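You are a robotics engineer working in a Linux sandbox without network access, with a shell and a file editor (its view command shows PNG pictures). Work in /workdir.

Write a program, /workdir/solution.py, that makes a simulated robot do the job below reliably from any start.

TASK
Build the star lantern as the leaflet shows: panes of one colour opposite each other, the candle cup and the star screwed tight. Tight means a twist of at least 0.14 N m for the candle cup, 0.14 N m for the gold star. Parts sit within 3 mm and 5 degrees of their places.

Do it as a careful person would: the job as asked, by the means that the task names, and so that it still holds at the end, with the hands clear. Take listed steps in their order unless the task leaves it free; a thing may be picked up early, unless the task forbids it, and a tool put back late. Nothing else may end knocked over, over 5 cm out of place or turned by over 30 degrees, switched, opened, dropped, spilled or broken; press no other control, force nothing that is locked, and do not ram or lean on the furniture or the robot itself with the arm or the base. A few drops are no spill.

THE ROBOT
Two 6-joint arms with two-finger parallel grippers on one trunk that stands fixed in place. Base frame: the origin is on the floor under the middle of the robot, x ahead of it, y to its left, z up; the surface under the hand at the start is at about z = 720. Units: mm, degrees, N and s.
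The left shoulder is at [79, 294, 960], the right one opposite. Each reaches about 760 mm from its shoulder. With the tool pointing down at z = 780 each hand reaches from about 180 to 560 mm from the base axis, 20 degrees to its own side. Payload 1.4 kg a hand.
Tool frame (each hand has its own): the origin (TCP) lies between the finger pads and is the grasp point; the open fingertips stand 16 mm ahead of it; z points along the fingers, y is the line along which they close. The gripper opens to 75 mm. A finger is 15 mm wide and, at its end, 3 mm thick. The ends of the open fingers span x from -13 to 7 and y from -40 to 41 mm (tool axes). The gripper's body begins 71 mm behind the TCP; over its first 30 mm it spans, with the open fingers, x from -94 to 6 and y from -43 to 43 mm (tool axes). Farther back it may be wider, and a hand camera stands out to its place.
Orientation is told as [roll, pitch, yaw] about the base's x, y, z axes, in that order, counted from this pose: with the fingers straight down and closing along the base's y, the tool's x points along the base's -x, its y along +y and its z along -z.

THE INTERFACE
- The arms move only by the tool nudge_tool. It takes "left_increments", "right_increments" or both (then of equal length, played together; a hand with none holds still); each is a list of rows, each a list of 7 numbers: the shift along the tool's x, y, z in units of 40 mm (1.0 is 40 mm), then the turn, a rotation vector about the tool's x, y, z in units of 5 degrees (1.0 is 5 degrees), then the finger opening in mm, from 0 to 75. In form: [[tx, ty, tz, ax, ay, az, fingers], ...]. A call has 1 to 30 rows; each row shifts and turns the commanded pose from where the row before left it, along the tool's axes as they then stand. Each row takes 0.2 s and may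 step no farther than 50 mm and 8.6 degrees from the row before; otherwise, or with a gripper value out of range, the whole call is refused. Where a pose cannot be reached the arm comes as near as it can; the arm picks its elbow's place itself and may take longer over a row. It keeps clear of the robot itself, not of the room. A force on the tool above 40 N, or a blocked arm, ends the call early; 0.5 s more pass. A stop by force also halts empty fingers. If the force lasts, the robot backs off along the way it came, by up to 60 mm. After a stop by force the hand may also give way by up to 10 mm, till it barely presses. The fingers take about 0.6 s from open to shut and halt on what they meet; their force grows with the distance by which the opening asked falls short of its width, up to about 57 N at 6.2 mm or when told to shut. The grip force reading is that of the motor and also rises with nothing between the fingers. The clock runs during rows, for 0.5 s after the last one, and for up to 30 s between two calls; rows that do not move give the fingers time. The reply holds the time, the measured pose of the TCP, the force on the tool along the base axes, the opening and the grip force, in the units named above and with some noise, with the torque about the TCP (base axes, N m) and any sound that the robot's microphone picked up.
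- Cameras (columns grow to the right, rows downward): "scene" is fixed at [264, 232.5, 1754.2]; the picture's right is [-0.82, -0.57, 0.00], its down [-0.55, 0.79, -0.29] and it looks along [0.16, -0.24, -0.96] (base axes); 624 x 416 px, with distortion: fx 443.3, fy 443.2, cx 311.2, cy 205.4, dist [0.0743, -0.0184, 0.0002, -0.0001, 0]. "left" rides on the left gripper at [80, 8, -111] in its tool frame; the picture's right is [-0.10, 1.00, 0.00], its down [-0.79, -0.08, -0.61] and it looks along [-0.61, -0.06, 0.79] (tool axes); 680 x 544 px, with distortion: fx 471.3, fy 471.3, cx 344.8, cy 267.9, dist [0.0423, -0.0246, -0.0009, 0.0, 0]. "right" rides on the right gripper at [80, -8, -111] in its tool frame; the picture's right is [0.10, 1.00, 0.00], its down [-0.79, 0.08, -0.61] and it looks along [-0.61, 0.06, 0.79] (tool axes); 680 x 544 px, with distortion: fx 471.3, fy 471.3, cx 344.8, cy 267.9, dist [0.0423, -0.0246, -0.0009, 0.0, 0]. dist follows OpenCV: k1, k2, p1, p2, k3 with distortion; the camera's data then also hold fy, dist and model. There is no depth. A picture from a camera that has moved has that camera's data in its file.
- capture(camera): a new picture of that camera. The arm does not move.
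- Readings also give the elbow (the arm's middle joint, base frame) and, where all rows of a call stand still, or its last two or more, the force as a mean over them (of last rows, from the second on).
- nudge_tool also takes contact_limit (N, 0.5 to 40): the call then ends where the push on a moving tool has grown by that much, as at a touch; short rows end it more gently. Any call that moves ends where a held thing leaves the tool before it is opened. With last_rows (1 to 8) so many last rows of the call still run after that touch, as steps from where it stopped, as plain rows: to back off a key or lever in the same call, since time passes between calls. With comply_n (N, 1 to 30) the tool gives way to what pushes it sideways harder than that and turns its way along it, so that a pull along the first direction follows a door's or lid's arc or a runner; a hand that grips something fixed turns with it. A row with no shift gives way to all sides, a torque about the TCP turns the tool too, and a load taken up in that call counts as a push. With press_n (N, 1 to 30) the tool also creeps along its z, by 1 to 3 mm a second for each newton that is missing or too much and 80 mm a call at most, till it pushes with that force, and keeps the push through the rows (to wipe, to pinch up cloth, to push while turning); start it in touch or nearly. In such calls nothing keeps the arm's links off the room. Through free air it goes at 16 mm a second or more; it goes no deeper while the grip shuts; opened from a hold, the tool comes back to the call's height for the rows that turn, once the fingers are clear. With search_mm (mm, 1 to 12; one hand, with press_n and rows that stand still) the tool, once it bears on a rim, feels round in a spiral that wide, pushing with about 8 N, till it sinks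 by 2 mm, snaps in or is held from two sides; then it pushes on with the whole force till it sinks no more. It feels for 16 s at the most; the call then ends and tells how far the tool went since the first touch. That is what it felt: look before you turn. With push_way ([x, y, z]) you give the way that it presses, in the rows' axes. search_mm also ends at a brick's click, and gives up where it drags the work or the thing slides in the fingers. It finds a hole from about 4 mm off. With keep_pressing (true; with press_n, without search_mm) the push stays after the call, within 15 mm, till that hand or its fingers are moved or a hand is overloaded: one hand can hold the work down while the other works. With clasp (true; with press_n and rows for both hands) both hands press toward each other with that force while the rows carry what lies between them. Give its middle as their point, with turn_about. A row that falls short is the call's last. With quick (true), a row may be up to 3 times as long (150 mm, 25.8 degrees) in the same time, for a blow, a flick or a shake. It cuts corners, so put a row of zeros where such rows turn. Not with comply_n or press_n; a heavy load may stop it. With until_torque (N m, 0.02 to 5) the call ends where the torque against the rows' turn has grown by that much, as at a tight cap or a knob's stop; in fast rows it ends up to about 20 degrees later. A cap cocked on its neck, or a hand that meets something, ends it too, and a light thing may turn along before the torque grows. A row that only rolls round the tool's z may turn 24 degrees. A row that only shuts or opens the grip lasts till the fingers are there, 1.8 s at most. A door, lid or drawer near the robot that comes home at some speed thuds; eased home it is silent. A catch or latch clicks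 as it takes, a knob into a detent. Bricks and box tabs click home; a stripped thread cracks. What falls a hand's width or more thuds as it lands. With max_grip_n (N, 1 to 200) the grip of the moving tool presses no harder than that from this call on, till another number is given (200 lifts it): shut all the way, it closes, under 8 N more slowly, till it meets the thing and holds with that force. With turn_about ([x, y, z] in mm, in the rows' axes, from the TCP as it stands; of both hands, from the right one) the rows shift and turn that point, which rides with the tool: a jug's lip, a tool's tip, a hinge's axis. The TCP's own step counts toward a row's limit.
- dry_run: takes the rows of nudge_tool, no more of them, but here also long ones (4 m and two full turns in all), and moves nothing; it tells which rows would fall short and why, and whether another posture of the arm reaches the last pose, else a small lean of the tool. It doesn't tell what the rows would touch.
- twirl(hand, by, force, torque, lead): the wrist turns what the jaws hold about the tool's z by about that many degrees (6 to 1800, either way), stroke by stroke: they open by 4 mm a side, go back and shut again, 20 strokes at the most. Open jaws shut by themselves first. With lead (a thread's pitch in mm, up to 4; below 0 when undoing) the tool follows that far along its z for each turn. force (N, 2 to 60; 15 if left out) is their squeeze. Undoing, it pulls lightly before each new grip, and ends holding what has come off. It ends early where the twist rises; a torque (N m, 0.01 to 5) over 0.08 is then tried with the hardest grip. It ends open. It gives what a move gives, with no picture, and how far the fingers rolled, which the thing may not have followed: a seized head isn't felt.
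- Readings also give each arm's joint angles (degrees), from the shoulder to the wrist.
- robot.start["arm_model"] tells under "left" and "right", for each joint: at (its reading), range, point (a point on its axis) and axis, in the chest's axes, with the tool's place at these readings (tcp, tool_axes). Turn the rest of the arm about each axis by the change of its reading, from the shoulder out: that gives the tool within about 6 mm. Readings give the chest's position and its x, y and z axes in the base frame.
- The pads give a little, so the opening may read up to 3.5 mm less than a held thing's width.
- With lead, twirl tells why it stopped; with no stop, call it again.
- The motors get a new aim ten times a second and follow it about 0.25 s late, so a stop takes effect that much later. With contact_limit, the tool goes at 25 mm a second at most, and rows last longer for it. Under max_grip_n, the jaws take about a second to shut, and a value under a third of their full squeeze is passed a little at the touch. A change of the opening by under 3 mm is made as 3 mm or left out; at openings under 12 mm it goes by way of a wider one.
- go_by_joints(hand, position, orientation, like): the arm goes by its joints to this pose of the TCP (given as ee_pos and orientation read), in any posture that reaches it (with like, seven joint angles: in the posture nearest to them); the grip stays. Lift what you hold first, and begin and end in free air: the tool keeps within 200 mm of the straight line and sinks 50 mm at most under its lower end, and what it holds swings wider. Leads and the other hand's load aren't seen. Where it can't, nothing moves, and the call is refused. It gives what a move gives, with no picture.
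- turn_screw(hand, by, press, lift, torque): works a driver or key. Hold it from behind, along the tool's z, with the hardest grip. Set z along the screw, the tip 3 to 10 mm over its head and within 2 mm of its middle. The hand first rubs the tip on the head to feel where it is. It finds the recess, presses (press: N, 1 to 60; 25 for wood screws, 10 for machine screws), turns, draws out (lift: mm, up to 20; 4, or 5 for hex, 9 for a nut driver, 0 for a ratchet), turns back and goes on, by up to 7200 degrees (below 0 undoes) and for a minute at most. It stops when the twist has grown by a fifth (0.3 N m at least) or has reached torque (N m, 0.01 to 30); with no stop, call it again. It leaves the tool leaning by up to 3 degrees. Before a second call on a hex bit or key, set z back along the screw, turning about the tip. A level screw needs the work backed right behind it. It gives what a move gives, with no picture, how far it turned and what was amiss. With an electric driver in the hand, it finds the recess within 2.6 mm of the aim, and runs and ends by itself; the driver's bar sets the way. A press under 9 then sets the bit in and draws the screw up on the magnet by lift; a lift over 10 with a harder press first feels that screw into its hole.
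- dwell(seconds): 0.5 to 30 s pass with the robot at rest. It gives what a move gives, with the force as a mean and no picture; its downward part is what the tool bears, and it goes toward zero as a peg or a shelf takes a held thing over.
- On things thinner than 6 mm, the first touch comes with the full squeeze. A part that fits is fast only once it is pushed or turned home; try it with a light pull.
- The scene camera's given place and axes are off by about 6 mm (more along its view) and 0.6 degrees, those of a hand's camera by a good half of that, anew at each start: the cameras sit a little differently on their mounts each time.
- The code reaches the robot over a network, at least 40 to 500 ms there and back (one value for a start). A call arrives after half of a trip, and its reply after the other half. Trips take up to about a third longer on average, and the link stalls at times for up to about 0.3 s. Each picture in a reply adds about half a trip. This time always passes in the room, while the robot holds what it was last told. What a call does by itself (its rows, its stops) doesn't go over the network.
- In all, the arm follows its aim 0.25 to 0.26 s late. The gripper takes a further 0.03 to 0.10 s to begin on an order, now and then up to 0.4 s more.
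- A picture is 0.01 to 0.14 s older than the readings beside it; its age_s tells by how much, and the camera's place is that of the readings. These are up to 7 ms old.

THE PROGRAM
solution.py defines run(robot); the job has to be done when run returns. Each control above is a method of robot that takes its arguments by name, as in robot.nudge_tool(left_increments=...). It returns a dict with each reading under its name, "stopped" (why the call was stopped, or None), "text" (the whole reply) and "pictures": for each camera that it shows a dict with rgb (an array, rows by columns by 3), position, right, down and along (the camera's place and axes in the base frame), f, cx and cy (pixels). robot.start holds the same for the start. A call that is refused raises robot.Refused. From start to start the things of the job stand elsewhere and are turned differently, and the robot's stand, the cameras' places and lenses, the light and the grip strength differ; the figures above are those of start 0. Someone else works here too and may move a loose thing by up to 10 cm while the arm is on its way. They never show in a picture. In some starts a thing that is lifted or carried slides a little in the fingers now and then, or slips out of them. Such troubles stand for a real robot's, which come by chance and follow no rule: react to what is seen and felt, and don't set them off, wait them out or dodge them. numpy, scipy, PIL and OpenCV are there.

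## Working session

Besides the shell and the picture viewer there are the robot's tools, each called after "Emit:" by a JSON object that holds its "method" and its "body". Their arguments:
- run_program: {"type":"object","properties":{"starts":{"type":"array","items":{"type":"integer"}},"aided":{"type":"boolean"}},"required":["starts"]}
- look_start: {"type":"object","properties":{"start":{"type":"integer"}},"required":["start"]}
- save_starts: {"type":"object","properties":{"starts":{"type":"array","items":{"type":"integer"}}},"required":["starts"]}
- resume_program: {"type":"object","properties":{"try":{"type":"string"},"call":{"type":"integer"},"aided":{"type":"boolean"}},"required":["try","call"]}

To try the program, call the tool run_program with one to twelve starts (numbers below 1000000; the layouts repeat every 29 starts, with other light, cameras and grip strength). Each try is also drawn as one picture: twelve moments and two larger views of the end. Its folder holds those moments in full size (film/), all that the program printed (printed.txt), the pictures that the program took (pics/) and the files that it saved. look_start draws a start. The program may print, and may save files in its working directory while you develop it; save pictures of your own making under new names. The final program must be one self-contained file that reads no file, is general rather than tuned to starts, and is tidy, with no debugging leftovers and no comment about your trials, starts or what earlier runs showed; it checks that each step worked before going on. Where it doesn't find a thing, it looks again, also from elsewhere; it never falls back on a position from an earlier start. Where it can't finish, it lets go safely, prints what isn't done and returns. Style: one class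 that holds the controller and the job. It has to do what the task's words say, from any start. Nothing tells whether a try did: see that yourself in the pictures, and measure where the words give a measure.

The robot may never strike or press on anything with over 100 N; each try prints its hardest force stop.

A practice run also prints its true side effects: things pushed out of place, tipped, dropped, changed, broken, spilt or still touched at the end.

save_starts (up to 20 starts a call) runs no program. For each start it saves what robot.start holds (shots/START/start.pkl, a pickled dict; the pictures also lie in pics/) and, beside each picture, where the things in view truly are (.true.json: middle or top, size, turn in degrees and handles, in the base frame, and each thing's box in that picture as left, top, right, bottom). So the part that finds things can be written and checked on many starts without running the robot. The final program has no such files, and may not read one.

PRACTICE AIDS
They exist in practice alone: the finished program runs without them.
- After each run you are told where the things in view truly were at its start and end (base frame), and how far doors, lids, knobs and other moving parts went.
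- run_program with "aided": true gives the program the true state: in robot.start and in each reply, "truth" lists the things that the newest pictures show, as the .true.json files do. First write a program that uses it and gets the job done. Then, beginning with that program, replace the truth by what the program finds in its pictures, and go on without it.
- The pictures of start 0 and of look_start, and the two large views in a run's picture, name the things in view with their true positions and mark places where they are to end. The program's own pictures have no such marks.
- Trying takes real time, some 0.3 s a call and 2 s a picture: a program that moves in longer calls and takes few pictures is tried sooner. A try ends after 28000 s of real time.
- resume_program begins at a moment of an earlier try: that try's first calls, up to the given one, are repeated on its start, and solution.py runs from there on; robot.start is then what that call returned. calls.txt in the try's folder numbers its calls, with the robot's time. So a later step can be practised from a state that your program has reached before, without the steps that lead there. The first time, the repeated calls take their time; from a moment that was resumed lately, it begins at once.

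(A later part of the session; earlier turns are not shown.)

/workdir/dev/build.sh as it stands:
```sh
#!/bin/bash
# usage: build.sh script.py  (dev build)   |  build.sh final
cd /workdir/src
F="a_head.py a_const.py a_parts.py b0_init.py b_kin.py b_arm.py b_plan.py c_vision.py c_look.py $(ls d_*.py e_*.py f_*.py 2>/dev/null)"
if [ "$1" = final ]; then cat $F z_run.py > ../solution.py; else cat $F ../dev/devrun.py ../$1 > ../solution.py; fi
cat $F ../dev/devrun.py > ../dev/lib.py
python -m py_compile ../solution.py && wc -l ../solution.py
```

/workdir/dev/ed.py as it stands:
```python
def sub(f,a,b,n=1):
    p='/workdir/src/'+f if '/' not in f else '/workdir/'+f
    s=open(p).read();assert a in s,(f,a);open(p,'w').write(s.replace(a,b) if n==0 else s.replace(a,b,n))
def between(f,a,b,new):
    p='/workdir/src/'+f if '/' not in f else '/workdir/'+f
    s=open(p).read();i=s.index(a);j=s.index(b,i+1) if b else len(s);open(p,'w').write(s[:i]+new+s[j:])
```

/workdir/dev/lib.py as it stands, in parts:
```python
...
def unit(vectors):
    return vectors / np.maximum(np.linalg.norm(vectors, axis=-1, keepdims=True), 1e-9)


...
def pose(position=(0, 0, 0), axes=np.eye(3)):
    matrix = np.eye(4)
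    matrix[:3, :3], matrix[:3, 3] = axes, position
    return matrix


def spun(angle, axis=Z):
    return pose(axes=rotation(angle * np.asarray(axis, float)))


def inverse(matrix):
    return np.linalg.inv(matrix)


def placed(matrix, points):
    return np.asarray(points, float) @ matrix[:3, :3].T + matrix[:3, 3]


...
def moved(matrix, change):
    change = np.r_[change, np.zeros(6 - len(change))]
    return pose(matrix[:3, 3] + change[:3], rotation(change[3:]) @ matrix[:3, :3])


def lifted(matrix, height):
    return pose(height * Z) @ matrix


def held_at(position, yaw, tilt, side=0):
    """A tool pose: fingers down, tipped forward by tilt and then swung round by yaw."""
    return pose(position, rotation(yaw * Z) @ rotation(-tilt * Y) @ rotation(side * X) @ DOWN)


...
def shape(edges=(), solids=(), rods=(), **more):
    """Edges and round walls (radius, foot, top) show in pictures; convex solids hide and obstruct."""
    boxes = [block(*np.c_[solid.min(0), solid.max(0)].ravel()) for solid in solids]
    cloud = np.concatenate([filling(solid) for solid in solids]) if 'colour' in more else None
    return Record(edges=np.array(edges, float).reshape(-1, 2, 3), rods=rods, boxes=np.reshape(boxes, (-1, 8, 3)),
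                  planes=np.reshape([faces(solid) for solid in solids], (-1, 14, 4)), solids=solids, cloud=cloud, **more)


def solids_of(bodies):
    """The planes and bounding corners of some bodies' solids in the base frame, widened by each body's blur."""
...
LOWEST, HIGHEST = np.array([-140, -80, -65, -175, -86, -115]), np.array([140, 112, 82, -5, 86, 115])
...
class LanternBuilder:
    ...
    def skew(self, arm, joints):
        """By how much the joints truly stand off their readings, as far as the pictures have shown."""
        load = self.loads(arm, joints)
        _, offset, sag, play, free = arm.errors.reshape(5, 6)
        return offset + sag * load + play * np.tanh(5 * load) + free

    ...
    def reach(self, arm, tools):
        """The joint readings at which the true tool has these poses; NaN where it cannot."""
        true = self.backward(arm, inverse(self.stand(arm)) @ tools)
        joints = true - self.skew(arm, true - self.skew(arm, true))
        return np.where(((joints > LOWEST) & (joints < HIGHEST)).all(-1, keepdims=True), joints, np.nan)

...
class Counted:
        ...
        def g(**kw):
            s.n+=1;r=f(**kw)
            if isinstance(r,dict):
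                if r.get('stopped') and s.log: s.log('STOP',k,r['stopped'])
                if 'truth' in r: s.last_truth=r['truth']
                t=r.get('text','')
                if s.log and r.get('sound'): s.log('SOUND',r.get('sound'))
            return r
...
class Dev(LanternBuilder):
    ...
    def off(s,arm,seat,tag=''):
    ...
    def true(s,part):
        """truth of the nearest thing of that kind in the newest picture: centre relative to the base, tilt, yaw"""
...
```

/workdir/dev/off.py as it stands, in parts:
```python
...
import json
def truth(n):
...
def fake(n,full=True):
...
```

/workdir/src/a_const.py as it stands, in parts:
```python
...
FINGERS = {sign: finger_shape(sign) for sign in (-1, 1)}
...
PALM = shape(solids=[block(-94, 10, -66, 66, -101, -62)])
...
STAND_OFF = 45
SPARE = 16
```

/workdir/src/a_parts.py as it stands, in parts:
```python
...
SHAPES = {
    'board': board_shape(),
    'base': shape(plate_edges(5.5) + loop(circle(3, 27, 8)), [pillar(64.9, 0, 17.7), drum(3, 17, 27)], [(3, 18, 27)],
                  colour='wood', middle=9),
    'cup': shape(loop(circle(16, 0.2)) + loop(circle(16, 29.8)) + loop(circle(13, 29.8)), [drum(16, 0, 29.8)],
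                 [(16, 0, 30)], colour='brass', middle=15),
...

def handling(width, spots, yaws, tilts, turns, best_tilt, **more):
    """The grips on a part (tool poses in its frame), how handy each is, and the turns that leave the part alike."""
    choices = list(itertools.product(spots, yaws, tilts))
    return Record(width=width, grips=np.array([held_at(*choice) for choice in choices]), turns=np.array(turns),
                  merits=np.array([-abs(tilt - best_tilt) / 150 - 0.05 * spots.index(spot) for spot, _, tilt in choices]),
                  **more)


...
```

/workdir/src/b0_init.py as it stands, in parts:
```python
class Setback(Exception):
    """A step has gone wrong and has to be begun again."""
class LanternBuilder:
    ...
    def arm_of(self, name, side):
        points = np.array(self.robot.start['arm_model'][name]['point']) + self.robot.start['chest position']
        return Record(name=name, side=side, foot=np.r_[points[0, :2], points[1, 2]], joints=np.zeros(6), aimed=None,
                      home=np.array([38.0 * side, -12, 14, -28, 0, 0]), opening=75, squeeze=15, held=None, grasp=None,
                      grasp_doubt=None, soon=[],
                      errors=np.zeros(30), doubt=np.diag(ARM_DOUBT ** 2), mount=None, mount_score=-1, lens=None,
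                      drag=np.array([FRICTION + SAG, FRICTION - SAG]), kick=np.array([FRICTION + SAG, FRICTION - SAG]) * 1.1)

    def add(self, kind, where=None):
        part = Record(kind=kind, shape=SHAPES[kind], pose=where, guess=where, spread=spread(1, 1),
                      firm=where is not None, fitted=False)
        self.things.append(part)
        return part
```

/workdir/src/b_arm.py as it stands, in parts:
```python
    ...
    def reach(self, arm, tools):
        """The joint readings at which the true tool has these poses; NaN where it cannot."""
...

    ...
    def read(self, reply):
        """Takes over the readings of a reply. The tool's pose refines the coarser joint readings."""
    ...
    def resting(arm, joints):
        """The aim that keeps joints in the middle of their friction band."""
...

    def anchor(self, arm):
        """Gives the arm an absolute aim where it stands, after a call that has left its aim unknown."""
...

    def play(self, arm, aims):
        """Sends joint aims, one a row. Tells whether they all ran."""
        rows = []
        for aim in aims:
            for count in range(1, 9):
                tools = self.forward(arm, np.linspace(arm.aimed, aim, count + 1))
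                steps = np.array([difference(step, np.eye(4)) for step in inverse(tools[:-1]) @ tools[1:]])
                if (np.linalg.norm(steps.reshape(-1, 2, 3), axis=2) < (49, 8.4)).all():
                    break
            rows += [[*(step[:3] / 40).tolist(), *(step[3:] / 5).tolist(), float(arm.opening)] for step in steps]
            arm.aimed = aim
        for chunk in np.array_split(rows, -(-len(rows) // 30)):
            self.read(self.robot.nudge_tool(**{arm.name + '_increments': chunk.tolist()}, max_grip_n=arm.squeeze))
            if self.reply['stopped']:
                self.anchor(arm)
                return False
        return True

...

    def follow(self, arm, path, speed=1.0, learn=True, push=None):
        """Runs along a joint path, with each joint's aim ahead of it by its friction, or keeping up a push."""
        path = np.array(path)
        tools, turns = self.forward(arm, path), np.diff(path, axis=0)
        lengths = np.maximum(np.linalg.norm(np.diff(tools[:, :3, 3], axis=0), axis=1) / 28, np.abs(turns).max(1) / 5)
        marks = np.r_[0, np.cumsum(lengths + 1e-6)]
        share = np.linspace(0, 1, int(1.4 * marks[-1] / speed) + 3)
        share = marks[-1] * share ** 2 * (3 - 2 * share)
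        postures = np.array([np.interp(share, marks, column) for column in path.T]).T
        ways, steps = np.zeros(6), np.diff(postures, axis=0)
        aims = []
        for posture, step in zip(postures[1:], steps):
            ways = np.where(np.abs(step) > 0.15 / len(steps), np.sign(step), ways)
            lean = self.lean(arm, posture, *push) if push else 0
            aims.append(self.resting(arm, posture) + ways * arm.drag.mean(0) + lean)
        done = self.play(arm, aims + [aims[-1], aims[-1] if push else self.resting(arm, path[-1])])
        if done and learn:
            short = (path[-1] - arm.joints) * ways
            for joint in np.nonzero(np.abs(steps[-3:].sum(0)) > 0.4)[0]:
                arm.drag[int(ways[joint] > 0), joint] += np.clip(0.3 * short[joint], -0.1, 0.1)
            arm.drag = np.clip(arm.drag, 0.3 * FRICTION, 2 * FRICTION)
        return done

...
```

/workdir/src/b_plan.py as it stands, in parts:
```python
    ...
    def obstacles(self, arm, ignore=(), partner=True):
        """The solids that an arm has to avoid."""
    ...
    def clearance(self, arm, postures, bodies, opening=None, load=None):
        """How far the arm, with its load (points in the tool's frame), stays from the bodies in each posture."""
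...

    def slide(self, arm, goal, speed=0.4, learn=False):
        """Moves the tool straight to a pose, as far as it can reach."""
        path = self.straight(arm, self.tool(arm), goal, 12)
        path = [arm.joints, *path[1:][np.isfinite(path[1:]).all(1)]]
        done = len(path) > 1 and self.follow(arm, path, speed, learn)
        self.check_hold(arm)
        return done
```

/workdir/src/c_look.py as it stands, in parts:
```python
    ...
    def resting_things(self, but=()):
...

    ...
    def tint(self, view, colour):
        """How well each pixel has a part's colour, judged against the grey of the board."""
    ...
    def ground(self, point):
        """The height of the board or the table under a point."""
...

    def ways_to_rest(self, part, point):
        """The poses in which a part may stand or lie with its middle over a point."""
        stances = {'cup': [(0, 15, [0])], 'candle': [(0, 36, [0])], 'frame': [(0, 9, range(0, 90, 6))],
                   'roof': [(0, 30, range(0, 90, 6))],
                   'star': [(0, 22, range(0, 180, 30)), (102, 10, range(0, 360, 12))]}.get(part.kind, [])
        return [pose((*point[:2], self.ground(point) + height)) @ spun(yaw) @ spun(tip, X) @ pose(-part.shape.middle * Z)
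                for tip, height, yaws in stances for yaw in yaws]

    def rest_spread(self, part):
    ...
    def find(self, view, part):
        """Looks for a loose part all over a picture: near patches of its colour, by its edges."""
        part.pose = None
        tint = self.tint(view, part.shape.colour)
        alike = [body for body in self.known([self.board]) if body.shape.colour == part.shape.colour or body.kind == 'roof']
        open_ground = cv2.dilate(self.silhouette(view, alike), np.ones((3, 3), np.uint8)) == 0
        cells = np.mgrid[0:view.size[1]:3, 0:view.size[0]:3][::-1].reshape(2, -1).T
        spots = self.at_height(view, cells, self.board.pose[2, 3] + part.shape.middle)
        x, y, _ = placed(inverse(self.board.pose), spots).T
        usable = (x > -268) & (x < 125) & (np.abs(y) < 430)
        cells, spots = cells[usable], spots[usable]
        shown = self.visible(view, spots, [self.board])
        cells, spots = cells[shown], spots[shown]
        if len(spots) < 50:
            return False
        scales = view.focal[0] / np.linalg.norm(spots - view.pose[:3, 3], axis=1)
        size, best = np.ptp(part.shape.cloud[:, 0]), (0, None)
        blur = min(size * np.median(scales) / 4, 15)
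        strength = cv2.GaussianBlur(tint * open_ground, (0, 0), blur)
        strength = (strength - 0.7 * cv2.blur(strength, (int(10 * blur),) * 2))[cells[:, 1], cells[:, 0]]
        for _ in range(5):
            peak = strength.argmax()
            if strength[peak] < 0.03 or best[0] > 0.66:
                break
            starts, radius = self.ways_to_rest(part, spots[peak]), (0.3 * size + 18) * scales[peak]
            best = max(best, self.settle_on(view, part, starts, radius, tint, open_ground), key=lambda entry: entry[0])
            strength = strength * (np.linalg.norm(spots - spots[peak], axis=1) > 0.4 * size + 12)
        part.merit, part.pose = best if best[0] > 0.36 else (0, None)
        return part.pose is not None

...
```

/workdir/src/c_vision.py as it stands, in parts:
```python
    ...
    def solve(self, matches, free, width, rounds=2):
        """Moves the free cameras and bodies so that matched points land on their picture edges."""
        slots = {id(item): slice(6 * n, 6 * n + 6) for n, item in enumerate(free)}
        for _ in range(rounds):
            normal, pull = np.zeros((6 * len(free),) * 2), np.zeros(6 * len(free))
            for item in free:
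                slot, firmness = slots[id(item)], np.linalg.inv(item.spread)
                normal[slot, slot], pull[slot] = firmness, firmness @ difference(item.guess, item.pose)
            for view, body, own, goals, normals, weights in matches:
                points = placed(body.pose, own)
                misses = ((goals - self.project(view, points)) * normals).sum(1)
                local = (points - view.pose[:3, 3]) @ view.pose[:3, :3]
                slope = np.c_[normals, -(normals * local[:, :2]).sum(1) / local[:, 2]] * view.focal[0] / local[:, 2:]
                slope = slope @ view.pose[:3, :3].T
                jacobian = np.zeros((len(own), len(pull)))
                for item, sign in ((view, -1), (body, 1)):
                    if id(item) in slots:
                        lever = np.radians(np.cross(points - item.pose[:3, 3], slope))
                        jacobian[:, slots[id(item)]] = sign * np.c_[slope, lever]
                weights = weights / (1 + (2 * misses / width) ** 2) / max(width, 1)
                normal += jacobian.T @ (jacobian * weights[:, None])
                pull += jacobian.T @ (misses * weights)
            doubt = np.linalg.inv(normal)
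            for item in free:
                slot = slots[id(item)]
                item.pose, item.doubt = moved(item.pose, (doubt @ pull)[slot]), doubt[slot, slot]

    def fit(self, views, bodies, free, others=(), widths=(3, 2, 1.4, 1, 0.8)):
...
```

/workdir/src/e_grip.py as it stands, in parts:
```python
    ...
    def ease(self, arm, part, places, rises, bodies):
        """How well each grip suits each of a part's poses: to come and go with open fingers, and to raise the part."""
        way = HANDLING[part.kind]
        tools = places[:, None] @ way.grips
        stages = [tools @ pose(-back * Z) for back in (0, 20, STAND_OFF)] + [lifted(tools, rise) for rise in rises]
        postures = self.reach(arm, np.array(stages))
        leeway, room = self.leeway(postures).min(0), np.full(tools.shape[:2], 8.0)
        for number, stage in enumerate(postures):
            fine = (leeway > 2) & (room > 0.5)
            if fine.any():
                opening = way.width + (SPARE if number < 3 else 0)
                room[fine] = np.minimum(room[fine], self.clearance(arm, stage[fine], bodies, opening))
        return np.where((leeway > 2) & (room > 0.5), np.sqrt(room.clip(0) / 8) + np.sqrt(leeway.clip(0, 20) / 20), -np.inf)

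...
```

View /workdir/start0/pics/000_scene.png

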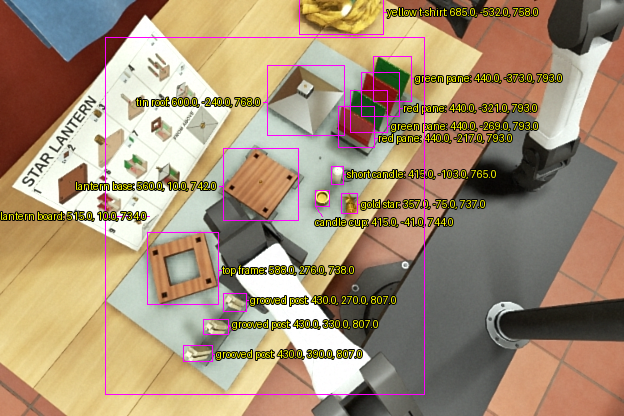

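```bash
cd /workdir; cat > /tmp/e1.py <<'EOF'
exec(open('/workdir/dev/ed.py').read())
between('a_parts.py','def handling(',None,'''def handling(kind, width, spots, yaws, tilts, turns, best_tilt, backs=(0,), **more):
    """The grips on a part (tool poses in its frame), how handy each is, and the turns that leave the part alike."""
    planes = solids_of([Record(shape=PALM, pose=np.eye(4), blur=3)] + [
        Record(shape=form, pose=pose(sign * (width / 2 + 1.5) * Y)) for sign, form in FINGERS.items()])[0]
    grips, merits = [], []
    for spot, yaw, tilt, back in itertools.product(spots, yaws, tilts, backs):
        grip = held_at(spot, yaw, tilt) @ pose(-back * Z)
        points = placed(inverse(grip), SHAPES[kind].cloud)
        if (planes[..., :3] @ points.T - planes[..., 3:]).max(1).min() > 0:
            grips.append(grip)
            merits.append(-abs(tilt - best_tilt) / 150 - 0.05 * spots.index(spot) - 0.03 * back)
    return Record(width=width, grips=np.array(grips), merits=np.array(merits), turns=np.array(turns), **more)


def all_round(count):
    return [spun(360 * n / count) for n in range(count)]


def heights(*values):
    return [(0, 0, value) for value in values]


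# The lift clears a part's rack, the entry is how far above its seat a part first meets the lantern, and the
# slack (shifts and turns in its own axes) is how far it may be off there. The stances are the ways in which it
# comes to rest: its tip, its roll and the height of its middle.
HANDLING = {
    'cup': handling('cup', 32, heights(21, 25), [0], range(-40, 131, 5), all_round(24), 35, lift=30, entry=9,
                    slack=(0.4, 0.4, 2, 1.2, 1.2, 30), stances=[(0, 0, 15)]),
    'candle': handling('candle', 22, heights(52, 58), [0], range(-40, 91, 10), all_round(24), 35, (0, 6), lift=30, entry=16,
                       slack=(0.8, 0.8, 2, 2, 2, 30), stances=[(0, 0, 36)]),
    'post': handling('post', 20, heights(112, 128, 95), range(0, 360, 90), range(-90, 91, 10),
                     [np.eye(4), pose(156 * Z) @ spun(180, unit(Y - X))], 35, (0, 8), lift=34, entry=14,
                     slack=(0.5, 0.5, 2, 1.2, 1.2, 1.5), stances=[(90, 0, 10), (90, 180, 10)]),
    'pane': handling('pane', 3, [(x, 0, z) for z in (112, 119) for x in (0, 15, -15)], [0], range(-90, 96, 5), all_round(2),
                     60, lift=40, entry=128, slack=(0.6, 0.3, 2, 1, 0.7, 0.4), stances=[]),
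    'frame': handling('frame', 30, [(x, y, z) for z in (17, 20) for x in (0, 10, -10) for y in (50, -50)], [0],
                      range(-40, 61, 10), all_round(4), 30, lift=30, entry=14, slack=(0.5, 0.5, 2, 0.7, 0.7, 0.5),
                      stances=[(0, 0, 9)]),
    'roof': handling('roof', 30, heights(62, 66), [0], range(-50, 91, 10), all_round(4), 35, lift=30, entry=10,
                     slack=(0.5, 0.5, 2, 1, 1, 1), stances=[(0, 0, 30)]),
    'star': handling('star', 26, heights(12, 18), range(0, 180, 15), range(-110, 121, 10), all_round(2), 70, (0, 5), lift=30,
                     entry=9, slack=(0.4, 0.4, 2, 1.2, 1.2, 30), stances=[(0, 0, 22), (102, 0, 10)]),
}

# Where each part belongs in the base's frame. Posts and panes are given by the turn about the base's middle.
SEATS = {'cup': pose(18 * Z), 'candle': pose(32 * Z), 'post': pose((50, -50, 4)), 'pane': pose((0, 50, 18)),
         'frame': pose(146 * Z), 'roof': pose(154 * Z), 'star': pose(223 * Z)}
''')
sub('b0_init.py','''        part = Record(kind=kind, shape=SHAPES[kind], pose=where, guess=where, spread=spread(1, 1),
                      firm=where is not None, fitted=False)''','''        part = Record(kind=kind, shape=SHAPES[kind], colour=getattr(SHAPES[kind], 'colour', None), pose=where, guess=where,
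                      spread=spread(1, 1), firm=where is not None, seat=None, riders=[], carrier=None)''')
sub('c_vision.py','for item, sign in ((view, -1), (body, 1)):',"for item, sign in ((view, -1), (body, 1), (getattr(body, 'carrier', None), 1)):")
sub('c_vision.py','''                slot = slots[id(item)]
                item.pose, item.doubt = moved(item.pose, (doubt @ pull)[slot]), doubt[slot, slot]
''','''                slot, before = slots[id(item)], item.pose
                item.pose, item.doubt = moved(item.pose, (doubt @ pull)[slot]), doubt[slot, slot]
                for rider in getattr(item, 'riders', ()):
                    rider.pose, rider.guess = item.pose @ inverse(before) @ np.array([rider.pose, rider.guess])
''')
sub('c_look.py','''        stances = {'cup': [(0, 15, [0])], 'candle': [(0, 36, [0])], 'frame': [(0, 9, range(0, 90, 6))],
                   'roof': [(0, 30, range(0, 90, 6))],
                   'star': [(0, 22, range(0, 180, 30)), (102, 10, range(0, 360, 12))]}.get(part.kind, [])
        return [pose((*point[:2], self.ground(point) + height)) @ spun(yaw) @ spun(tip, X) @ pose(-part.shape.middle * Z)
                for tip, height, yaws in stances for yaw in yaws]
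''','''        way = HANDLING[part.kind]
        return [pose((*point[:2], self.ground(point) + height)) @ spun(yaw) @ spun(tip, X) @ spun(roll)
                @ pose(-part.shape.middle * Z) for tip, roll, height in way.stances
                for yaw in range(0, 360 if tip % 180 else 360 // len(way.turns), step)]
''')
sub('c_look.py','def ways_to_rest(self, part, point):','def ways_to_rest(self, part, point, step):')
sub('c_look.py','self.ways_to_rest(part, spots[peak]), (0.3',"self.ways_to_rest(part, spots[peak], 6 if size > 100 else 15), (0.3")
sub('c_look.py','tint = self.tint(view, part.shape.colour)','tint = self.tint(view, part.colour)')
sub('c_look.py',"if body.shape.colour == part.shape.colour or","if body.colour == part.colour or")
sub('c_look.py','size, best = np.ptp(part.shape.cloud[:, 0]), (0, None)','size, best = np.ptp(part.shape.cloud[:, 0]), (0, None)')
sub('b_arm.py','''    def play(self, arm, aims):''','''    def play(self, arm, aims, **options):''')
sub('b_arm.py',"max_grip_n=arm.squeeze))","max_grip_n=arm.squeeze, **options))")
sub('b_arm.py','''            if self.reply['stopped']:
                self.anchor(arm)''','''            if self.reply['stopped']:
                arm.stop = self.reply['stopped']
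                self.anchor(arm)''')
sub('b0_init.py','grasp_doubt=None, soon=[],','grasp_doubt=None, soon=[], stop=None,')
sub('b_arm.py','learn=True, push=None):','learn=True, push=None, **options):')
sub('b_arm.py','self.resting(arm, path[-1])])','self.resting(arm, path[-1])], **options)')
sub('b_plan.py','''    def slide(self, arm, goal, speed=0.4, learn=False):''','''    def slide(self, arm, goal, speed=0.4, push=None):''')
sub('b_plan.py','self.follow(arm, path, speed, learn)','self.follow(arm, path, speed, False, push)')
EOF
python /tmp/e1.py
cat > src/e_choose.py <<'EOF'

    # ---------------------------------------------------------------- choosing grips

    def ease(self, arm, tools, width, rises, bodies, wanted=True):
        """How well the arm can take some tool poses, come and go with open fingers, and rise with shut ones."""
        stages = [tools @ pose(-back * Z) for back in (0, 20, STAND_OFF)] + [lifted(tools, rise) for rise in rises]
        postures = self.reach(arm, np.array(stages))
        leeway = self.leeway(postures).min(0)
        room = np.where((leeway > 2) & wanted, 8.0, 0)
        for number, stage in enumerate(postures):
            fine = room > 1
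            if fine.any():
                room[fine] = np.minimum(room[fine], self.clearance(arm, stage[fine], bodies, width + SPARE * (number < 3)))
        return np.where(room > 1, np.sqrt(room.clip(0) / 8) + np.sqrt(leeway.clip(0, 20) / 20), -np.inf)

    def rate_grips(self, arm, part, place, rises, wanted=True):
        """For each grip, how well it suits the part in a place, and which of the part's alike turns it needs."""
        way = HANDLING[part.kind]
        scores = self.ease(arm, (place @ way.turns)[:, None] @ way.grips, way.width, rises,
                           self.obstacles(arm, [part], partner=False), wanted)
        return scores.max(0), way.turns[scores.argmax(0)]

    @staticmethod
    def approaches(part):
        """The ways onto a seat, best first: where the part meets the lantern and where it is let go, in the seat's frame.

        A pane that cannot be held all the way slides the rest. One that cannot be held upright is set in leaning.
        """
        mouth = pose(HANDLING[part.kind].entry * Z)
        ways = [(mouth, np.eye(4))]
        if part.kind == 'pane':
            ways += [(mouth, pose(height * Z)) for height in (8, 16, 24, 36, 50, 70, 100)]
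            ways += [(mouth @ spun(lean, X),) * 2 for lean in (8, 12, 16, 20, 24, 28, 32, -8, -16)]
        return ways

    def ways_to_fit(self, part, seat, takes):
        """For each arm, how well each grip suits the seat, by the best approach that one of the takes allows."""
        first = None
        for mouth, berth in self.approaches(part):
            depth = mouth[2, 3] - berth[2, 3]
            fits = [self.rate_grips(arm, part, seat @ berth, [depth / 2, depth + HOVER]) for arm in self.arms]
            if any(np.isfinite(take.scores + fits[take.side][0]).any() for take in takes):
                return mouth, berth, fits
            first = first or (any(np.isfinite(scores).any() for scores, _ in fits) and (mouth, berth, fits))
        if not first:
            raise Setback(f'the seat of the {part.kind} is out of reach')
        return first

    def pair_up(self, takes, puts):
        """The best grip that serves both for taking a part and for putting it somewhere."""
        totals = [take.scores + puts[take.side][0] + HANDLING[take.part.kind].merits for take in takes]
        number, index = np.unravel_index(np.argmax(totals), np.shape(totals))
        take = takes[number]
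        return Record(score=totals[number][index], arm=self.arms[take.side], part=take.part, taken=take.turns[index],
                      grip=HANDLING[take.part.kind].grips[index], turn=puts[take.side][1][index])

    def free_places(self, part):
        """Poses on the board, in random order, in which a part may be set down well clear of the others."""
        spots = placed(self.board.pose, np.mgrid[-190:100:25, -375:376:25, 0:1].reshape(3, -1).T)
        plate = self.board.pose[2, 3]
        bodies = [Record(shape=shape(solids=[solid for solid in body.shape.solids if solid[:, 2].max() > 0]), pose=body.pose)
                  for body in self.resting_things([part])]
        spots = spots[self.room(spots[:, None] + 5 * Z, np.zeros(1), bodies) > 25]
        for spot in self.random.permutation(np.tile(spots, (4, 1))):
            places = self.ways_to_rest(part, spot, 15)
            place = places[self.random.integers(len(places))]
            points = placed(place, part.shape.cloud)
            x, y, _ = placed(inverse(self.board.pose), points).T
            if x.min() > -208 and x.max() < 118 and np.abs(y).max() < 412 and self.room(
                    np.c_[points[:, :2], np.full(len(points), plate + 4)][None], np.zeros(len(points)), bodies)[0] > 14:
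                yield place

    def plan(self, parts, seat):
        """Chooses a part, an arm and a grip: for the seat or, failing that, for a place where it can be gripped anew."""
        way = HANDLING[parts[0].kind]
        takes = [Record(side=side, part=part) for side in (0, 1) for part in parts]
        for take in takes:
            take.scores, take.turns = self.rate_grips(self.arms[take.side], take.part, take.part.pose, [way.lift])
        mouth, berth, fits = self.ways_to_fit(parts[0], seat, takes)
        best = self.pair_up(takes, fits)
        best.mouth, best.berth, best.place = mouth @ best.turn, berth @ best.turn, None
        if best.score > -np.inf:
            return best
        wanted = [np.isfinite([fits[side][0]] + [take.scores for take in takes if take.side == side]).any(0) for side in (0, 1)]
        for count, place in enumerate(itertools.islice(self.free_places(parts[0]), 250)):
            puts = [self.rate_grips(arm, parts[0], place, [way.lift], mask) for arm, mask in zip(self.arms, wanted)]
            option = self.pair_up(takes, puts)
            onward = max((puts[side][0] + fits[side][0] + way.merits).max() for side in (0, 1))
            option.score, option.place = min(option.score, onward if onward > -np.inf else option.score - 9), place @ option.turn
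            best = max(best, option, key=lambda entry: entry.score)
            if best.score > 3.1 - count / 60:
                break
        if best.score == -np.inf:
            raise Setback(f'no grip reaches the {parts[0].kind}')
        return best
EOF
sed -i 's/^SPARE = 16/SPARE = 16\nHOVER = 22/' src/a_const.py
python - <<'EOF'
exec(open('/workdir/dev/ed.py').read())
between('e_grip.py','\n    # ---------------------------------------------------------------- choosing grips','\n    # ---------------------------------------------------------------- taking hold','')
EOF
echo 'def run(robot): pass' > t/nop.py; dev/build.sh t/nop.py
cat > dev/pl.py <<'EOF'
exec(open('/workdir/dev/off.py').read())
import sys
print({k:len(w.grips) for k,w in HANDLING.items()})
def gs(g):
    z=g[:3,2];return f'@{g[0,3]:.0f},{g[1,3]:.0f},{g[2,3]:.0f} t{np.degrees(np.arccos(-z[2])):.0f}'
for n in map(int,sys.argv[1:]):
    L=fake(n);out=[f'{n} B={L.base.pose[0,3]:.0f},{L.base.pose[1,3]:.0f}']
    steps=[('cup',0),('candle',0)]+[('post',a) for a in (0,90,-90,180)]+[('pane',a) for a in (-90,90,0,180)]+[('frame',0),('roof',0),('star',0)]
    for k,(kind,a) in enumerate(steps):
        seat=L.base.pose@spun(a)@SEATS[kind];t=time.process_time();txt=''
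        parts=[p for p in L.things if p.kind==kind and p.seat is None]
        if kind=='pane': parts=[p for p in parts if any(p is q for q in L.panes[(k-6)//2::2])]
        if not parts: continue
        try:
            for hop in range(4):
                P=L.plan(parts,seat);txt+=f' {P.arm.name[0]}{P.score:.1f}'
                if P.place is None: break
                P.part.pose=P.place;txt+='>'
            if kind=='pane': txt+=f' h{P.berth[2,3]:.0f} lean{np.degrees(np.arccos(P.berth[2,2])):.0f} {gs(P.grip)}'
            p=P.part
        except Setback as e: txt+=' FAIL '+str(e);p=parts[0]
        p.pose=seat;p.seat=1;out.append(f'{kind[:4]}{a if kind in("post","pane") else ""}{txt} ({time.process_time()-t:.0f}s)')
    print(' | '.join(out),flush=True)
EOF
(python dev/pl.py 0 1 25 > /tmp/a.txt 2>&1 &  python dev/pl.py 9 26 10 > /tmp/b.txt 2>&1; wait); cat /tmp/a.txt /tmp/b.txt
```

```text
1520 ../solution.py
{'cup': 70, 'candle': 56, 'post': 444, 'pane': 206, 'frame': 120, 'roof': 30, 'star': 820}
0 B=560,10 | cup l4.0 (1s) | cand l4.0 (1s) | post0 r3.8 (1s) | post90 l3.3 (1s) | post-90 l4.0 (0s) | post180 l4.0 (0s) | pane-90 l3.6 h128 lean8 @0,0,119 t75 (1s) | pane90 r3.6 h0 lean0 @15,0,112 t55 (0s) | pane0 r3.4 h0 lean0 @0,0,119 t60 (0s) | pane180 r3.9 h0 lean0 @15,0,112 t50 (0s) | fram l3.4 (0s) | roof r3.9 (0s) | star r3.3 (0s)
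1 B=610,-40 | cup r3.9 (1s) | cand r4.0 (1s) | post0 r3.8 (0s) | post90 l2.2 (0s) | post-90 l3.6 (0s) | post180 l2.7 (0s) | pane-90 r3.6 h128 lean20 @0,0,112 t70 (0s) | pane90 r3.2 h8 lean0 @0,0,119 t70 (0s) | pane0 r3.5 h0 lean0 @0,0,119 t60 (0s) | pane180 r3.9 h0 lean0 @15,0,112 t50 (0s) | fram l3.1> l3.4 (0s) | roof r3.9 (0s) | star r-7.4> r-7.3> l1.7> l2.9 (67s)
25 B=660,10 | cup l3.9 (1s) | cand l3.9 (1s) | post0 r3.3 (0s) | post90 l3.2> l3.2 (9s) | post-90 l3.1 (0s) | post180 l-5.8> l-6.2> l-6.2> l-6.2> (49s) | pane-90 l2.7 h128 lean24 @-15,0,112 t90 (0s) | pane90 r3.6 h128 lean8 @0,0,112 t75 (1s) | pane0 r3.2 h16 lean0 @-15,0,119 t75 (0s) | pane180 r3.3 h0 lean0 @0,0,119 t65 (0s) | fram l3.0 (0s) | roof r3.3> r3.3 (2s) | star r-6.1> r-6.3> FAIL no grip reaches the star (72s)
{'cup': 70, 'candle': 56, 'post': 444, 'pane': 206, 'frame': 120, 'roof': 30, 'star': 820}
9 B=510,10 | cup l4.0 (2s) | cand l4.0 (1s) | post0 r3.9 (1s) | post90 l3.8 (0s) | post-90 l4.0 (0s) | post180 l4.0 (0s) | pane-90 l3.8 h128 lean8 @0,0,112 t65 (1s) | pane90 r3.9 h0 lean0 @15,0,112 t45 (0s) | pane0 r3.6 h0 lean0 @15,0,119 t55 (0s) | pane180 r3.9 h0 lean0 @0,0,112 t40 (0s) | fram l3.4 (0s) | roof r4.0 (0s) | star FAIL no grip reaches the star (30s)
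26 B=610,-140 | cup r4.0 (1s) | cand r4.0 (1s) | post0 r4.0 (1s) | post90 r2.9> r2.9 (4s) | post-90 r3.9 (0s) | post180 r2.8> r2.8 (2s) | pane-90 r4.0 h128 lean24 @0,0,112 t60 (0s) | pane90 r3.6 h128 lean8 @15,0,112 t60 (1s) | pane0 r3.9 h0 lean0 @15,0,112 t50 (0s) | pane180 r3.9 h0 lean0 @15,0,112 t50 (0s) | fram l3.2> r3.4 (0s) | roof r3.9 (0s) | star FAIL no grip reaches the star (24s)
10 B=660,-90 | cup r3.9 (1s) | cand r3.9 (1s) | post0 r3.8 (1s) | post90 l2.1> l2.7 (8s) | post-90 r3.3 (0s) | post180 l-5.9> l-6.3> l-6.2> l-6.2> (56s) | pane-90 r3.9 h128 lean32 @0,0,112 t60 (1s) | pane90 r4.0 h128 lean16 @0,0,112 t60 (1s) | pane0 r3.3 h0 lean0 @0,0,119 t65 (0s) | pane180 r3.7 h0 lean0 @15,0,119 t60 (0s) | fram l2.6> r2.6 (2s) | roof r3.8 (0s) | star r-7.2> r-7.3> r-7.3> l-7.3> (92s)
```

```bash
cd /workdir; cat > dev/pl2.py <<'EOF'
exec(open('/workdir/dev/off.py').read())
import sys
w=HANDLING['star'];G=w.grips;tilt=np.round(np.degrees(np.arccos(-G[:,2,2]))*np.sign(-G[:,2,0]+1e-6)).astype(int)
def ts(s): return sorted(set(tilt[np.isfinite(s)].tolist()))
def rg(s): t=ts(s);return f'{t[0]}..{t[-1]}({np.isfinite(s).sum()})' if t else '-'
for n in range(29):
    L=fake(n)
    if not hasattr(L,'star'): print(n,'no star');continue
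    for k,a in [('post',a) for a in (0,90,-90,180)]+[('pane',a) for a in (-90,90,0,180)]+[(k,0) for k in('cup','candle','frame','roof')]:
        ps=[p for p in L.things if p.kind==k and p.seat is None]
        if ps: ps[0].pose=L.base.pose@spun(a)@SEATS[k];ps[0].seat=1
    s=L.star;T=[L.rate_grips(a,s,s.pose,[30])[0] for a in L.arms];F=[L.rate_grips(a,s,L.base.pose@SEATS['star'],[5,31])[0] for a in L.arms]
    print(n,(s.pose[:3,3]-L.base.pose[:3,3]).round(),'x%.0f'%s.pose[0,3],'ax',s.pose[:3,2].round(1),'take',*map(rg,T),'fit',*map(rg,F),'both',*[rg(t+f) for t,f in zip(T,F)])
EOF
python dev/pl2.py; python - <<'EOF'
import json
for t in json.load(open('/workdir/shots/9/pics/000_scene.true.json'))['things']:
    if 'star' in t['name']: print(t)
EOF
```

```text
0 [-219.  -64.   15.] x341 ax [ 0.6 -0.8 -0.3] take 110..120(8) -110..120(43) fit -50..100(132) -60..100(123) both - 70..90(4)
1 [-204. -121.   16.] x406 ax [-0.4 -0.8 -0.4] take -110..120(6) -110..-60(16) fit 60..100(101) 50..100(116) both - -
2 [-165.  -94.   16.] x395 ax [-0.9  0.4 -0.3] take -100..-90(2) -90..100(8) fit -50..100(132) -60..100(123) both - 70..90(6)
3 [-126. -124.   16.] x434 ax [ 0.7 -0.7 -0.3] take 120..120(1) 80..110(7) fit -70..90(140) 50..100(109) both - 80..90(3)
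4 [-238.  -66.    4.] x372 ax [0.9 0.4 0. ] take - - fit 60..100(80) 40..100(120) both - -
5 [-214. -128.   14.] x396 ax [-0.9 -0.  -0.4] take -100..-70(5) -110..-70(17) fit 60..100(101) 50..100(116) both - -
6 [-117. -126.   16.] x493 ax [-0.2  0.9 -0.3] take - -110..-100(3) fit 60..100(80) 40..100(120) both - -
7 [-238. -223.    5.] x372 ax [ 0.3  0.9 -0.2] take - - fit 60..100(101) 50..100(116) both - -
8 [-231. -153.    4.] x379 ax [ 0.4  0.9 -0. ] take - - fit 60..100(101) 50..100(116) both - -
9 [-124. -115.   16.] x386 ax [ 1.  -0.1 -0.3] take - - fit -70..90(152) -70..90(137) both - -
10 [-104. -132.   16.] x556 ax [-0.2  0.9 -0.3] take - -110..-100(3) fit 70..110(47) 50..100(108) both - -
11 [ -53. -103.   16.] x557 ax [-0.9 -0.3 -0.3] take - - fit 60..100(80) 40..100(120) both - -
12 [-230. -149.    4.] x380 ax [ 0.3  1.  -0.1] take - - fit 60..100(101) 50..100(116) both - -
13 [-233.  -73.    4.] x377 ax [0.9 0.5 0. ] take - - fit 60..100(101) 50..100(116) both - -
14 [ -42. -115.   16.] x518 ax [-0.3 -0.9 -0.3] take - - fit -50..100(132) -60..100(123) both - -
15 [-121. -121.   15.] x489 ax [ 1.   0.1 -0.3] take - - fit 60..100(101) 50..100(116) both - -
16 [-31. -84.  16.] x579 ax [-0.1 -1.  -0.3] take - - fit 60..100(101) 50..100(116) both - -
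17 [-226. -115.    6.] x384 ax [-0.4 -0.9 -0.3] take - - fit 60..100(80) 40..100(120) both - -
18 [ -13. -112.   16.] x597 ax [-1.  -0.  -0.3] take - - fit 60..100(80) 40..100(120) both - -
19 [-149.  -98.   15.] x461 ax [ 0.1  1.  -0.3] take - - fit 60..100(101) 50..100(116) both - -
20 [-135.  -97.   16.] x475 ax [-0.3  0.9 -0.3] take - -110..70(4) fit 60..100(80) 40..100(120) both - -
21 [ -32. -110.   16.] x578 ax [-0.7 -0.7 -0.3] take - - fit 60..100(101) 50..100(116) both - -
22 [-105.  -90.   16.] x505 ax [ 0.5 -0.8 -0.3] take - 90..110(6) fit 60..100(101) 50..100(116) both - -
23 [-206.  -78.   16.] x404 ax [ 0.7 -0.6 -0.3] take - -110..120(9) fit 60..100(101) 50..100(116) both - -
24 [ -62. -124.   16.] x548 ax [-0.9  0.3 -0.3] take - - fit 60..100(80) 40..100(120) both - -
25 [-190.  -37.   15.] x470 ax [ 0.2 -0.9 -0.3] take 120..120(1) -110..120(10) fit 60..100(87) 60..100(80) both - -
26 [-226. -165.    6.] x384 ax [-0.1  1.  -0.2] take - - fit 70..110(52) -60..90(128) both - -
27 [-138.  -80.   16.] x472 ax [-0.9 -0.3 -0.3] take 70..70(2) -90..-90(1) fit 60..100(101) 50..100(116) both - -
28 [ -80. -140.   -0.] x530 ax [0. 0. 1.] take - -30..40(54) fit 70..110(52) -60..90(128) both - 40..40(2)
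{'name': 'gold star', 'centre': [412.0, -107.0, 737.0], 'size': [42.0, 26.0, 55.0], 'yaw': 85.0, 'tilt': 106, 'foot_top_z': [717.0, 757.0], 'box': [308, 246, 332, 259]}
```

```bash
cd /workdir; cat > dev/pl3.py <<'EOF'
exec(open('/workdir/dev/off.py').read())
w=HANDLING['star']
for z in (12,18):
  for back in (0,5):
    print(z,back,{y:[t for t in range(-110,121,10) if (np.abs(w.grips-held_at((0,0,z),y,t)@pose(-back*Z)).max((1,2))<1e-6).any() and t>=40] for y in (45,75,90)})
L=fake(15);s=L.star;a=L.arms[1];print(s.pose.round(2))
for t in (70,80,90,100,110,120):
  for back in (0,5,7):
    for sg in (90,-90):
        T=s.pose@held_at((0,0,12),sg,t)@pose(-back*Z);q=L.reach(a,T)
        if np.isfinite(q).all(): print(t,back,sg,T[2,3].round(1),q.round(),L.clearance(a,q[None],[L.board],42).round(1),L.clearance(a,q[None],L.obstacles(a,[s],False),42).round(1))
EOF
python dev/pl3.py
```

```text
12 0 {45: [90, 100, 110, 120], 75: [80, 90, 100, 110, 120], 90: [70, 80, 90, 100, 110, 120]}
12 5 {45: [90, 100, 110, 120], 75: [70, 80, 90, 100, 110, 120], 90: [60, 70, 80, 90, 100, 110, 120]}
18 0 {45: [110, 120], 75: [90, 100, 110, 120], 90: [80, 90, 100, 110, 120]}
18 5 {45: [100, 110, 120], 75: [80, 90, 100, 110, 120], 90: [70, 80, 90, 100, 110, 120]}
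[[  -0.07    0.26    0.96  488.5 ]
 [   1.      0.02    0.07 -160.85]
 [   0.      0.97   -0.26  744.12]
 [   0.      0.      0.      1.  ]]
100 0 -90 741.0 [ 16.  76. -52. -19.   1. -12.] [-2.3] [-2.3]
100 5 -90 746.0 [ 16.  76. -53. -18.   1. -12.] [2.7] [2.7]
100 7 -90 748.0 [ 16.  76. -53. -18.   1. -12.] [4.7] [4.7]
110 0 -90 741.0 [ 17.  62. -25. -42.  -1. -13.] [-2.7] [-2.7]
110 5 -90 746.0 [ 17.  61. -24. -42.  -1. -13.] [2.3] [2.3]
110 7 -90 748.0 [ 17.  61. -24. -41.  -1. -13.] [4.3] [4.3]
120 0 -90 741.0 [ 18.  53.  -6. -61.  -4. -13.] [-3.5] [-3.5]
120 5 -90 745.8 [ 18.  52.  -6. -60.  -4. -13.] [1.4] [1.4]
120 7 -90 747.8 [ 18.  51.  -6. -60.  -4. -13.] [3.3] [3.3]
```

```bash
cd /workdir; cat > /tmp/e2.py <<'EOF'
exec(open('/workdir/dev/ed.py').read())
sub('a_parts.py',"""    'star': handling('star', 26, heights(12, 18), range(0, 180, 15), range(-110, 121, 10), all_round(2), 70, (0, 5), lift=30,
                     entry=9, slack=(0.4, 0.4, 2, 1.2, 1.2, 30), stances=[(0, 0, 22), (102, 0, 10)]),""",
"""    'star': handling('star', 26, heights(12, 17, 6), (0, 60, 75, 90, 105, 120), range(-140, 151, 10), all_round(2), 80, (0, 5, 9),
                     lift=30, entry=9, slack=(0.4, 0.4, 2, 1.2, 1.2, 30), stances=[(0, 0, 22), (105, 0, 9.8)]),""")
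sub('e_choose.py','def ease(self, arm, tools, width, rises, bodies, wanted=True):','def ease(self, arm, tools, width, rises, bodies):')
sub('e_choose.py','room = np.where((leeway > 2) & wanted, 8.0, 0)','room = np.where(leeway > 2, 8.0, 0)')
between('e_choose.py','    def rate_grips(','    @staticmethod','''    def rate_grips(self, arm, part, place, rises, wanted=slice(None), turns=None):
        """For each grip, how well it suits the part in a place, and which of the part's alike turns it needs."""
        way = HANDLING[part.kind]
        turns = way.turns if turns is None else turns
        scores = np.full((len(turns), len(way.grips)), -np.inf)
        scores[:, wanted] = self.ease(arm, (place @ turns)[:, None] @ way.grips[wanted], way.width, rises,
                                      self.obstacles(arm, [part], partner=False))
        return scores.max(0), turns[scores.argmax(0)]

''')
sub('e_choose.py','''        first = None
        for mouth''','''        first, turns = None, np.array(all_round(12)) if part.kind == 'star' else None
        for mouth''')
sub('e_choose.py','[depth / 2, depth + HOVER]) for arm','[depth / 2, depth + HOVER], turns=turns) for arm')
sub('b_kin.py','''        joints = true - self.skew(arm, true - self.skew(arm, true))
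''','''        joints, near = true.copy(), ((true > LOWEST - 8) & (true < HIGHEST + 8)).all(-1)
        joints[near] -= self.skew(arm, true[near] - self.skew(arm, true[near]))
''')
EOF
python /tmp/e2.py; dev/build.sh t/nop.py
cat > dev/pl4.py <<'EOF'
exec(open('/workdir/dev/off.py').read())
import sys
for n in map(int,sys.argv[1:]):
  for order in [(0,90,-90,180),(90,0,180,-90)]:
    L=fake(n);out=[f'{n} B={L.base.pose[0,3]:.0f},{L.base.pose[1,3]:.0f}'];t=time.process_time()
    for k in('cup','candle'):
        if hasattr(L,k): getattr(L,k).pose=L.base.pose@SEATS[k]
    for a in order:
        seat=L.base.pose@spun(a)@SEATS['post'];parts=[p for p in L.posts if p.seat is None]
        P=L.plan(parts,seat);out.append(f'{a}:{P.arm.name[0]}{P.score:.1f}'+('' if P.place is None else '>'));P.part.pose=seat;P.part.seat=1
    print(*out,'%.0fs'%(time.process_time()-t),flush=True)
EOF
sed -i 's/F=\[L.rate_grips(a,s,L.base.pose@SEATS\[.star.\],\[5,31\])\[0\]/F=[L.rate_grips(a,s,L.base.pose@SEATS["star"],[5,31],turns=np.array(all_round(12)))[0]/' dev/pl2.py
sed -i 's/^tilt=.*//; s/tilt=np.round.*/tilt=np.round(np.degrees(np.arctan2(-G[:,2,0],-G[:,2,2]))).astype(int)/' dev/pl2.py
(python dev/pl4.py 9 0 3 1 4 26 10 25 > /tmp/a.txt 2>&1 &  python dev/pl2.py > /tmp/b.txt 2>&1; wait); cat /tmp/a.txt /tmp/b.txt
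```

```text
1522 ../solution.py
9 B=510,10 0:r3.9 90:l3.8 -90:l4.0 180:l4.0 1s
9 B=510,10 90:l3.9 0:r3.8 180:l4.0 -90:l4.0 1s
0 B=560,10 0:r3.8 90:l3.3 -90:l4.0 180:l4.0 1s
0 B=560,10 90:l3.6 0:l3.7 180:l3.9 -90:l4.0 1s
3 B=560,60 0:l3.9 90:l3.1 -90:l4.0 180:l4.0 1s
3 B=560,60 90:l3.4 0:l3.9 180:l4.0 -90:l4.0 1s
1 B=610,-40 0:r3.8 90:l2.2 -90:l3.6 180:l2.7 1s
1 B=610,-40 90:l2.2 0:r3.8 180:l3.1 -90:r3.5 1s
4 B=610,-90 0:r3.9 90:l2.2 -90:r3.8 180:r2.8> 2s
4 B=610,-90 90:l2.2 0:r3.9 180:r3.0> -90:r3.1 2s
26 B=610,-140 0:r4.0 90:r2.9> -90:r3.9 180:r2.8> 4s
26 B=610,-140 90:r2.9> 0:r4.0 180:r3.1> -90:r3.8 3s
10 B=660,-90 0:r3.8 90:l2.1> -90:r3.3 180:l-5.9> 12s
10 B=660,-90 90:l2.1> 0:r3.8 180:l-5.9> -90:l-5.8> 20s
25 B=660,10 0:r3.3 90:l3.2> -90:l3.1 180:l-5.8> 13s
25 B=660,10 90:l3.2> 0:l2.9 180:l-5.8> -90:l-5.8> 20s
0 [-219.  -64.   15.] x341 ax [ 0.6 -0.8 -0.3] take 100..150(80) -140..140(263) fit -50..100(178) -60..100(182) both - -60..100(52)
1 [-204. -121.   16.] x406 ax [-0.4 -0.8 -0.4] take -140..150(89) -140..-60(115) fit 60..100(164) 50..100(171) both 100..100(2) -
2 [-165.  -94.   16.] x395 ax [-0.9  0.4 -0.3] take -100..-60(26) -130..110(56) fit -50..100(178) -60..100(182) both - -60..100(29)
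3 [-126. -124.   16.] x434 ax [ 0.7 -0.7 -0.3] take 120..150(10) -140..150(43) fit -70..90(218) 50..100(170) both - 80..100(15)
4 [-238.  -66.    4.] x372 ax [0.9 0.4 0. ] take -120..90(16) 80..130(15) fit 60..100(164) 40..100(164) both 80..90(6) 80..90(7)
5 [-214. -128.   14.] x396 ax [-0.9 -0.  -0.4] take -100..-60(27) -140..-60(75) fit 60..100(164) 50..100(171) both - -
6 [-117. -126.   16.] x493 ax [-0.2  0.9 -0.3] take -60..-60(1) -130..150(56) fit 60..100(164) 40..100(164) both - 70..90(4)
7 [-238. -223.    5.] x372 ax [ 0.3  0.9 -0.2] take - -130..110(11) fit 60..100(164) 50..100(171) both - 70..100(4)
8 [-231. -153.    4.] x379 ax [ 0.4  0.9 -0. ] take -80..-80(3) 60..100(13) fit 60..100(164) 50..100(171) both - 60..100(12)
9 [-124. -115.   16.] x386 ax [ 1.  -0.1 -0.3] take 130..150(12) 80..150(20) fit -70..90(245) -70..90(222) both - 80..90(3)
10 [-104. -132.   16.] x556 ax [-0.2  0.9 -0.3] take - -130..150(44) fit 70..110(169) 50..100(168) both - -
11 [ -53. -103.   16.] x557 ax [-0.9 -0.3 -0.3] take - -60..-60(1) fit 60..100(164) 40..100(164) both - -
12 [-230. -149.    4.] x380 ax [ 0.3  1.  -0.1] take - -130..100(16) fit 60..100(164) 50..100(171) both - 60..100(10)
13 [-233.  -73.    4.] x377 ax [0.9 0.5 0. ] take -120..90(17) 80..90(6) fit 60..100(164) 50..100(171) both 80..90(6) 80..90(6)
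14 [ -42. -115.   16.] x518 ax [-0.3 -0.9 -0.3] take - -80..80(6) fit -50..100(178) -60..100(182) both - 80..80(1)
15 [-121. -121.   15.] x489 ax [ 1.   0.1 -0.3] take - 100..150(15) fit 60..100(164) 50..100(171) both - 100..100(1)
16 [-31. -84.  16.] x579 ax [-0.1 -1.  -0.3] take - -60..70(5) fit 60..100(164) 50..100(171) both - 70..70(1)
17 [-226. -115.    6.] x384 ax [-0.4 -0.9 -0.3] take - -130..70(7) fit 60..100(164) 40..100(164) both - 70..70(1)
18 [ -13. -112.   16.] x597 ax [-1.  -0.  -0.3] take - -90..-90(1) fit 60..100(164) 40..100(164) both - -
19 [-149.  -98.   15.] x461 ax [ 0.1  1.  -0.3] take -90..-60(8) -140..150(42) fit 60..100(164) 50..100(171) both - 70..100(4)
20 [-135.  -97.   16.] x475 ax [-0.3  0.9 -0.3] take -70..-60(6) -140..150(61) fit 60..100(164) 40..100(164) both - 70..90(9)
21 [ -32. -110.   16.] x578 ax [-0.7 -0.7 -0.3] take - -70..-70(1) fit 60..100(164) 50..100(171) both - -
22 [-105.  -90.   16.] x505 ax [ 0.5 -0.8 -0.3] take - -140..120(30) fit 60..100(164) 50..100(171) both - 80..100(14)
23 [-206.  -78.   16.] x404 ax [ 0.7 -0.6 -0.3] take 120..150(16) -140..150(90) fit 60..100(164) 50..100(171) both - 70..100(18)
24 [ -62. -124.   16.] x548 ax [-0.9  0.3 -0.3] take - -100..-90(2) fit 60..100(164) 40..100(164) both - -
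25 [-190.  -37.   15.] x470 ax [ 0.2 -0.9 -0.3] take 110..150(19) -130..120(66) fit 60..100(164) 60..100(164) both - 70..100(19)
26 [-226. -165.    6.] x384 ax [-0.1  1.  -0.2] take - -130..110(14) fit 70..110(169) -60..90(166) both - 70..90(4)
27 [-138.  -80.   16.] x472 ax [-0.9 -0.3 -0.3] take -90..90(16) -90..-60(19) fit 60..100(164) 50..100(171) both 60..90(10) -
28 [ -80. -140.   -0.] x530 ax [0. 0. 1.] take - -30..40(16) fit 70..110(169) -60..90(166) both - 40..40(3)Traceback (most recent call last):
  File "/tmp/e2.py", line 22, in <module>
    sub('b_kin.py','''        joints = true - self.skew(arm, true - self.skew(arm, true))
    ~~~^^^^^^^^^^^^^^^^^^^^^^^^^^^^^^^^^^^^^^^^^^^^^^^^^^^^^^^^^^^^^^^^^^^^^^^^^^^^^^^^^^
    ''','''        joints, near = true.copy(), ((true > LOWEST - 8) & (true < HIGHEST + 8)).all(-1)
    ^^^^^^^^^^^^^^^^^^^^^^^^^^^^^^^^^^^^^^^^^^^^^^^^^^^^^^^^^^^^^^^^^^^^^^^^^^^^^^^^^^^^^^^^^^^^^^^
            joints[near] -= self.skew(arm, true[near] - self.skew(arm, true[near]))
            ^^^^^^^^^^^^^^^^^^^^^^^^^^^^^^^^^^^^^^^^^^^^^^^^^^^^^^^^^^^^^^^^^^^^^^^
    ''')
    ^^^^
  File "<string>", line 3, in sub
AssertionError: ('b_kin.py', '        joints = true - self.skew(arm, true - self.skew(arm, true))\n')
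```

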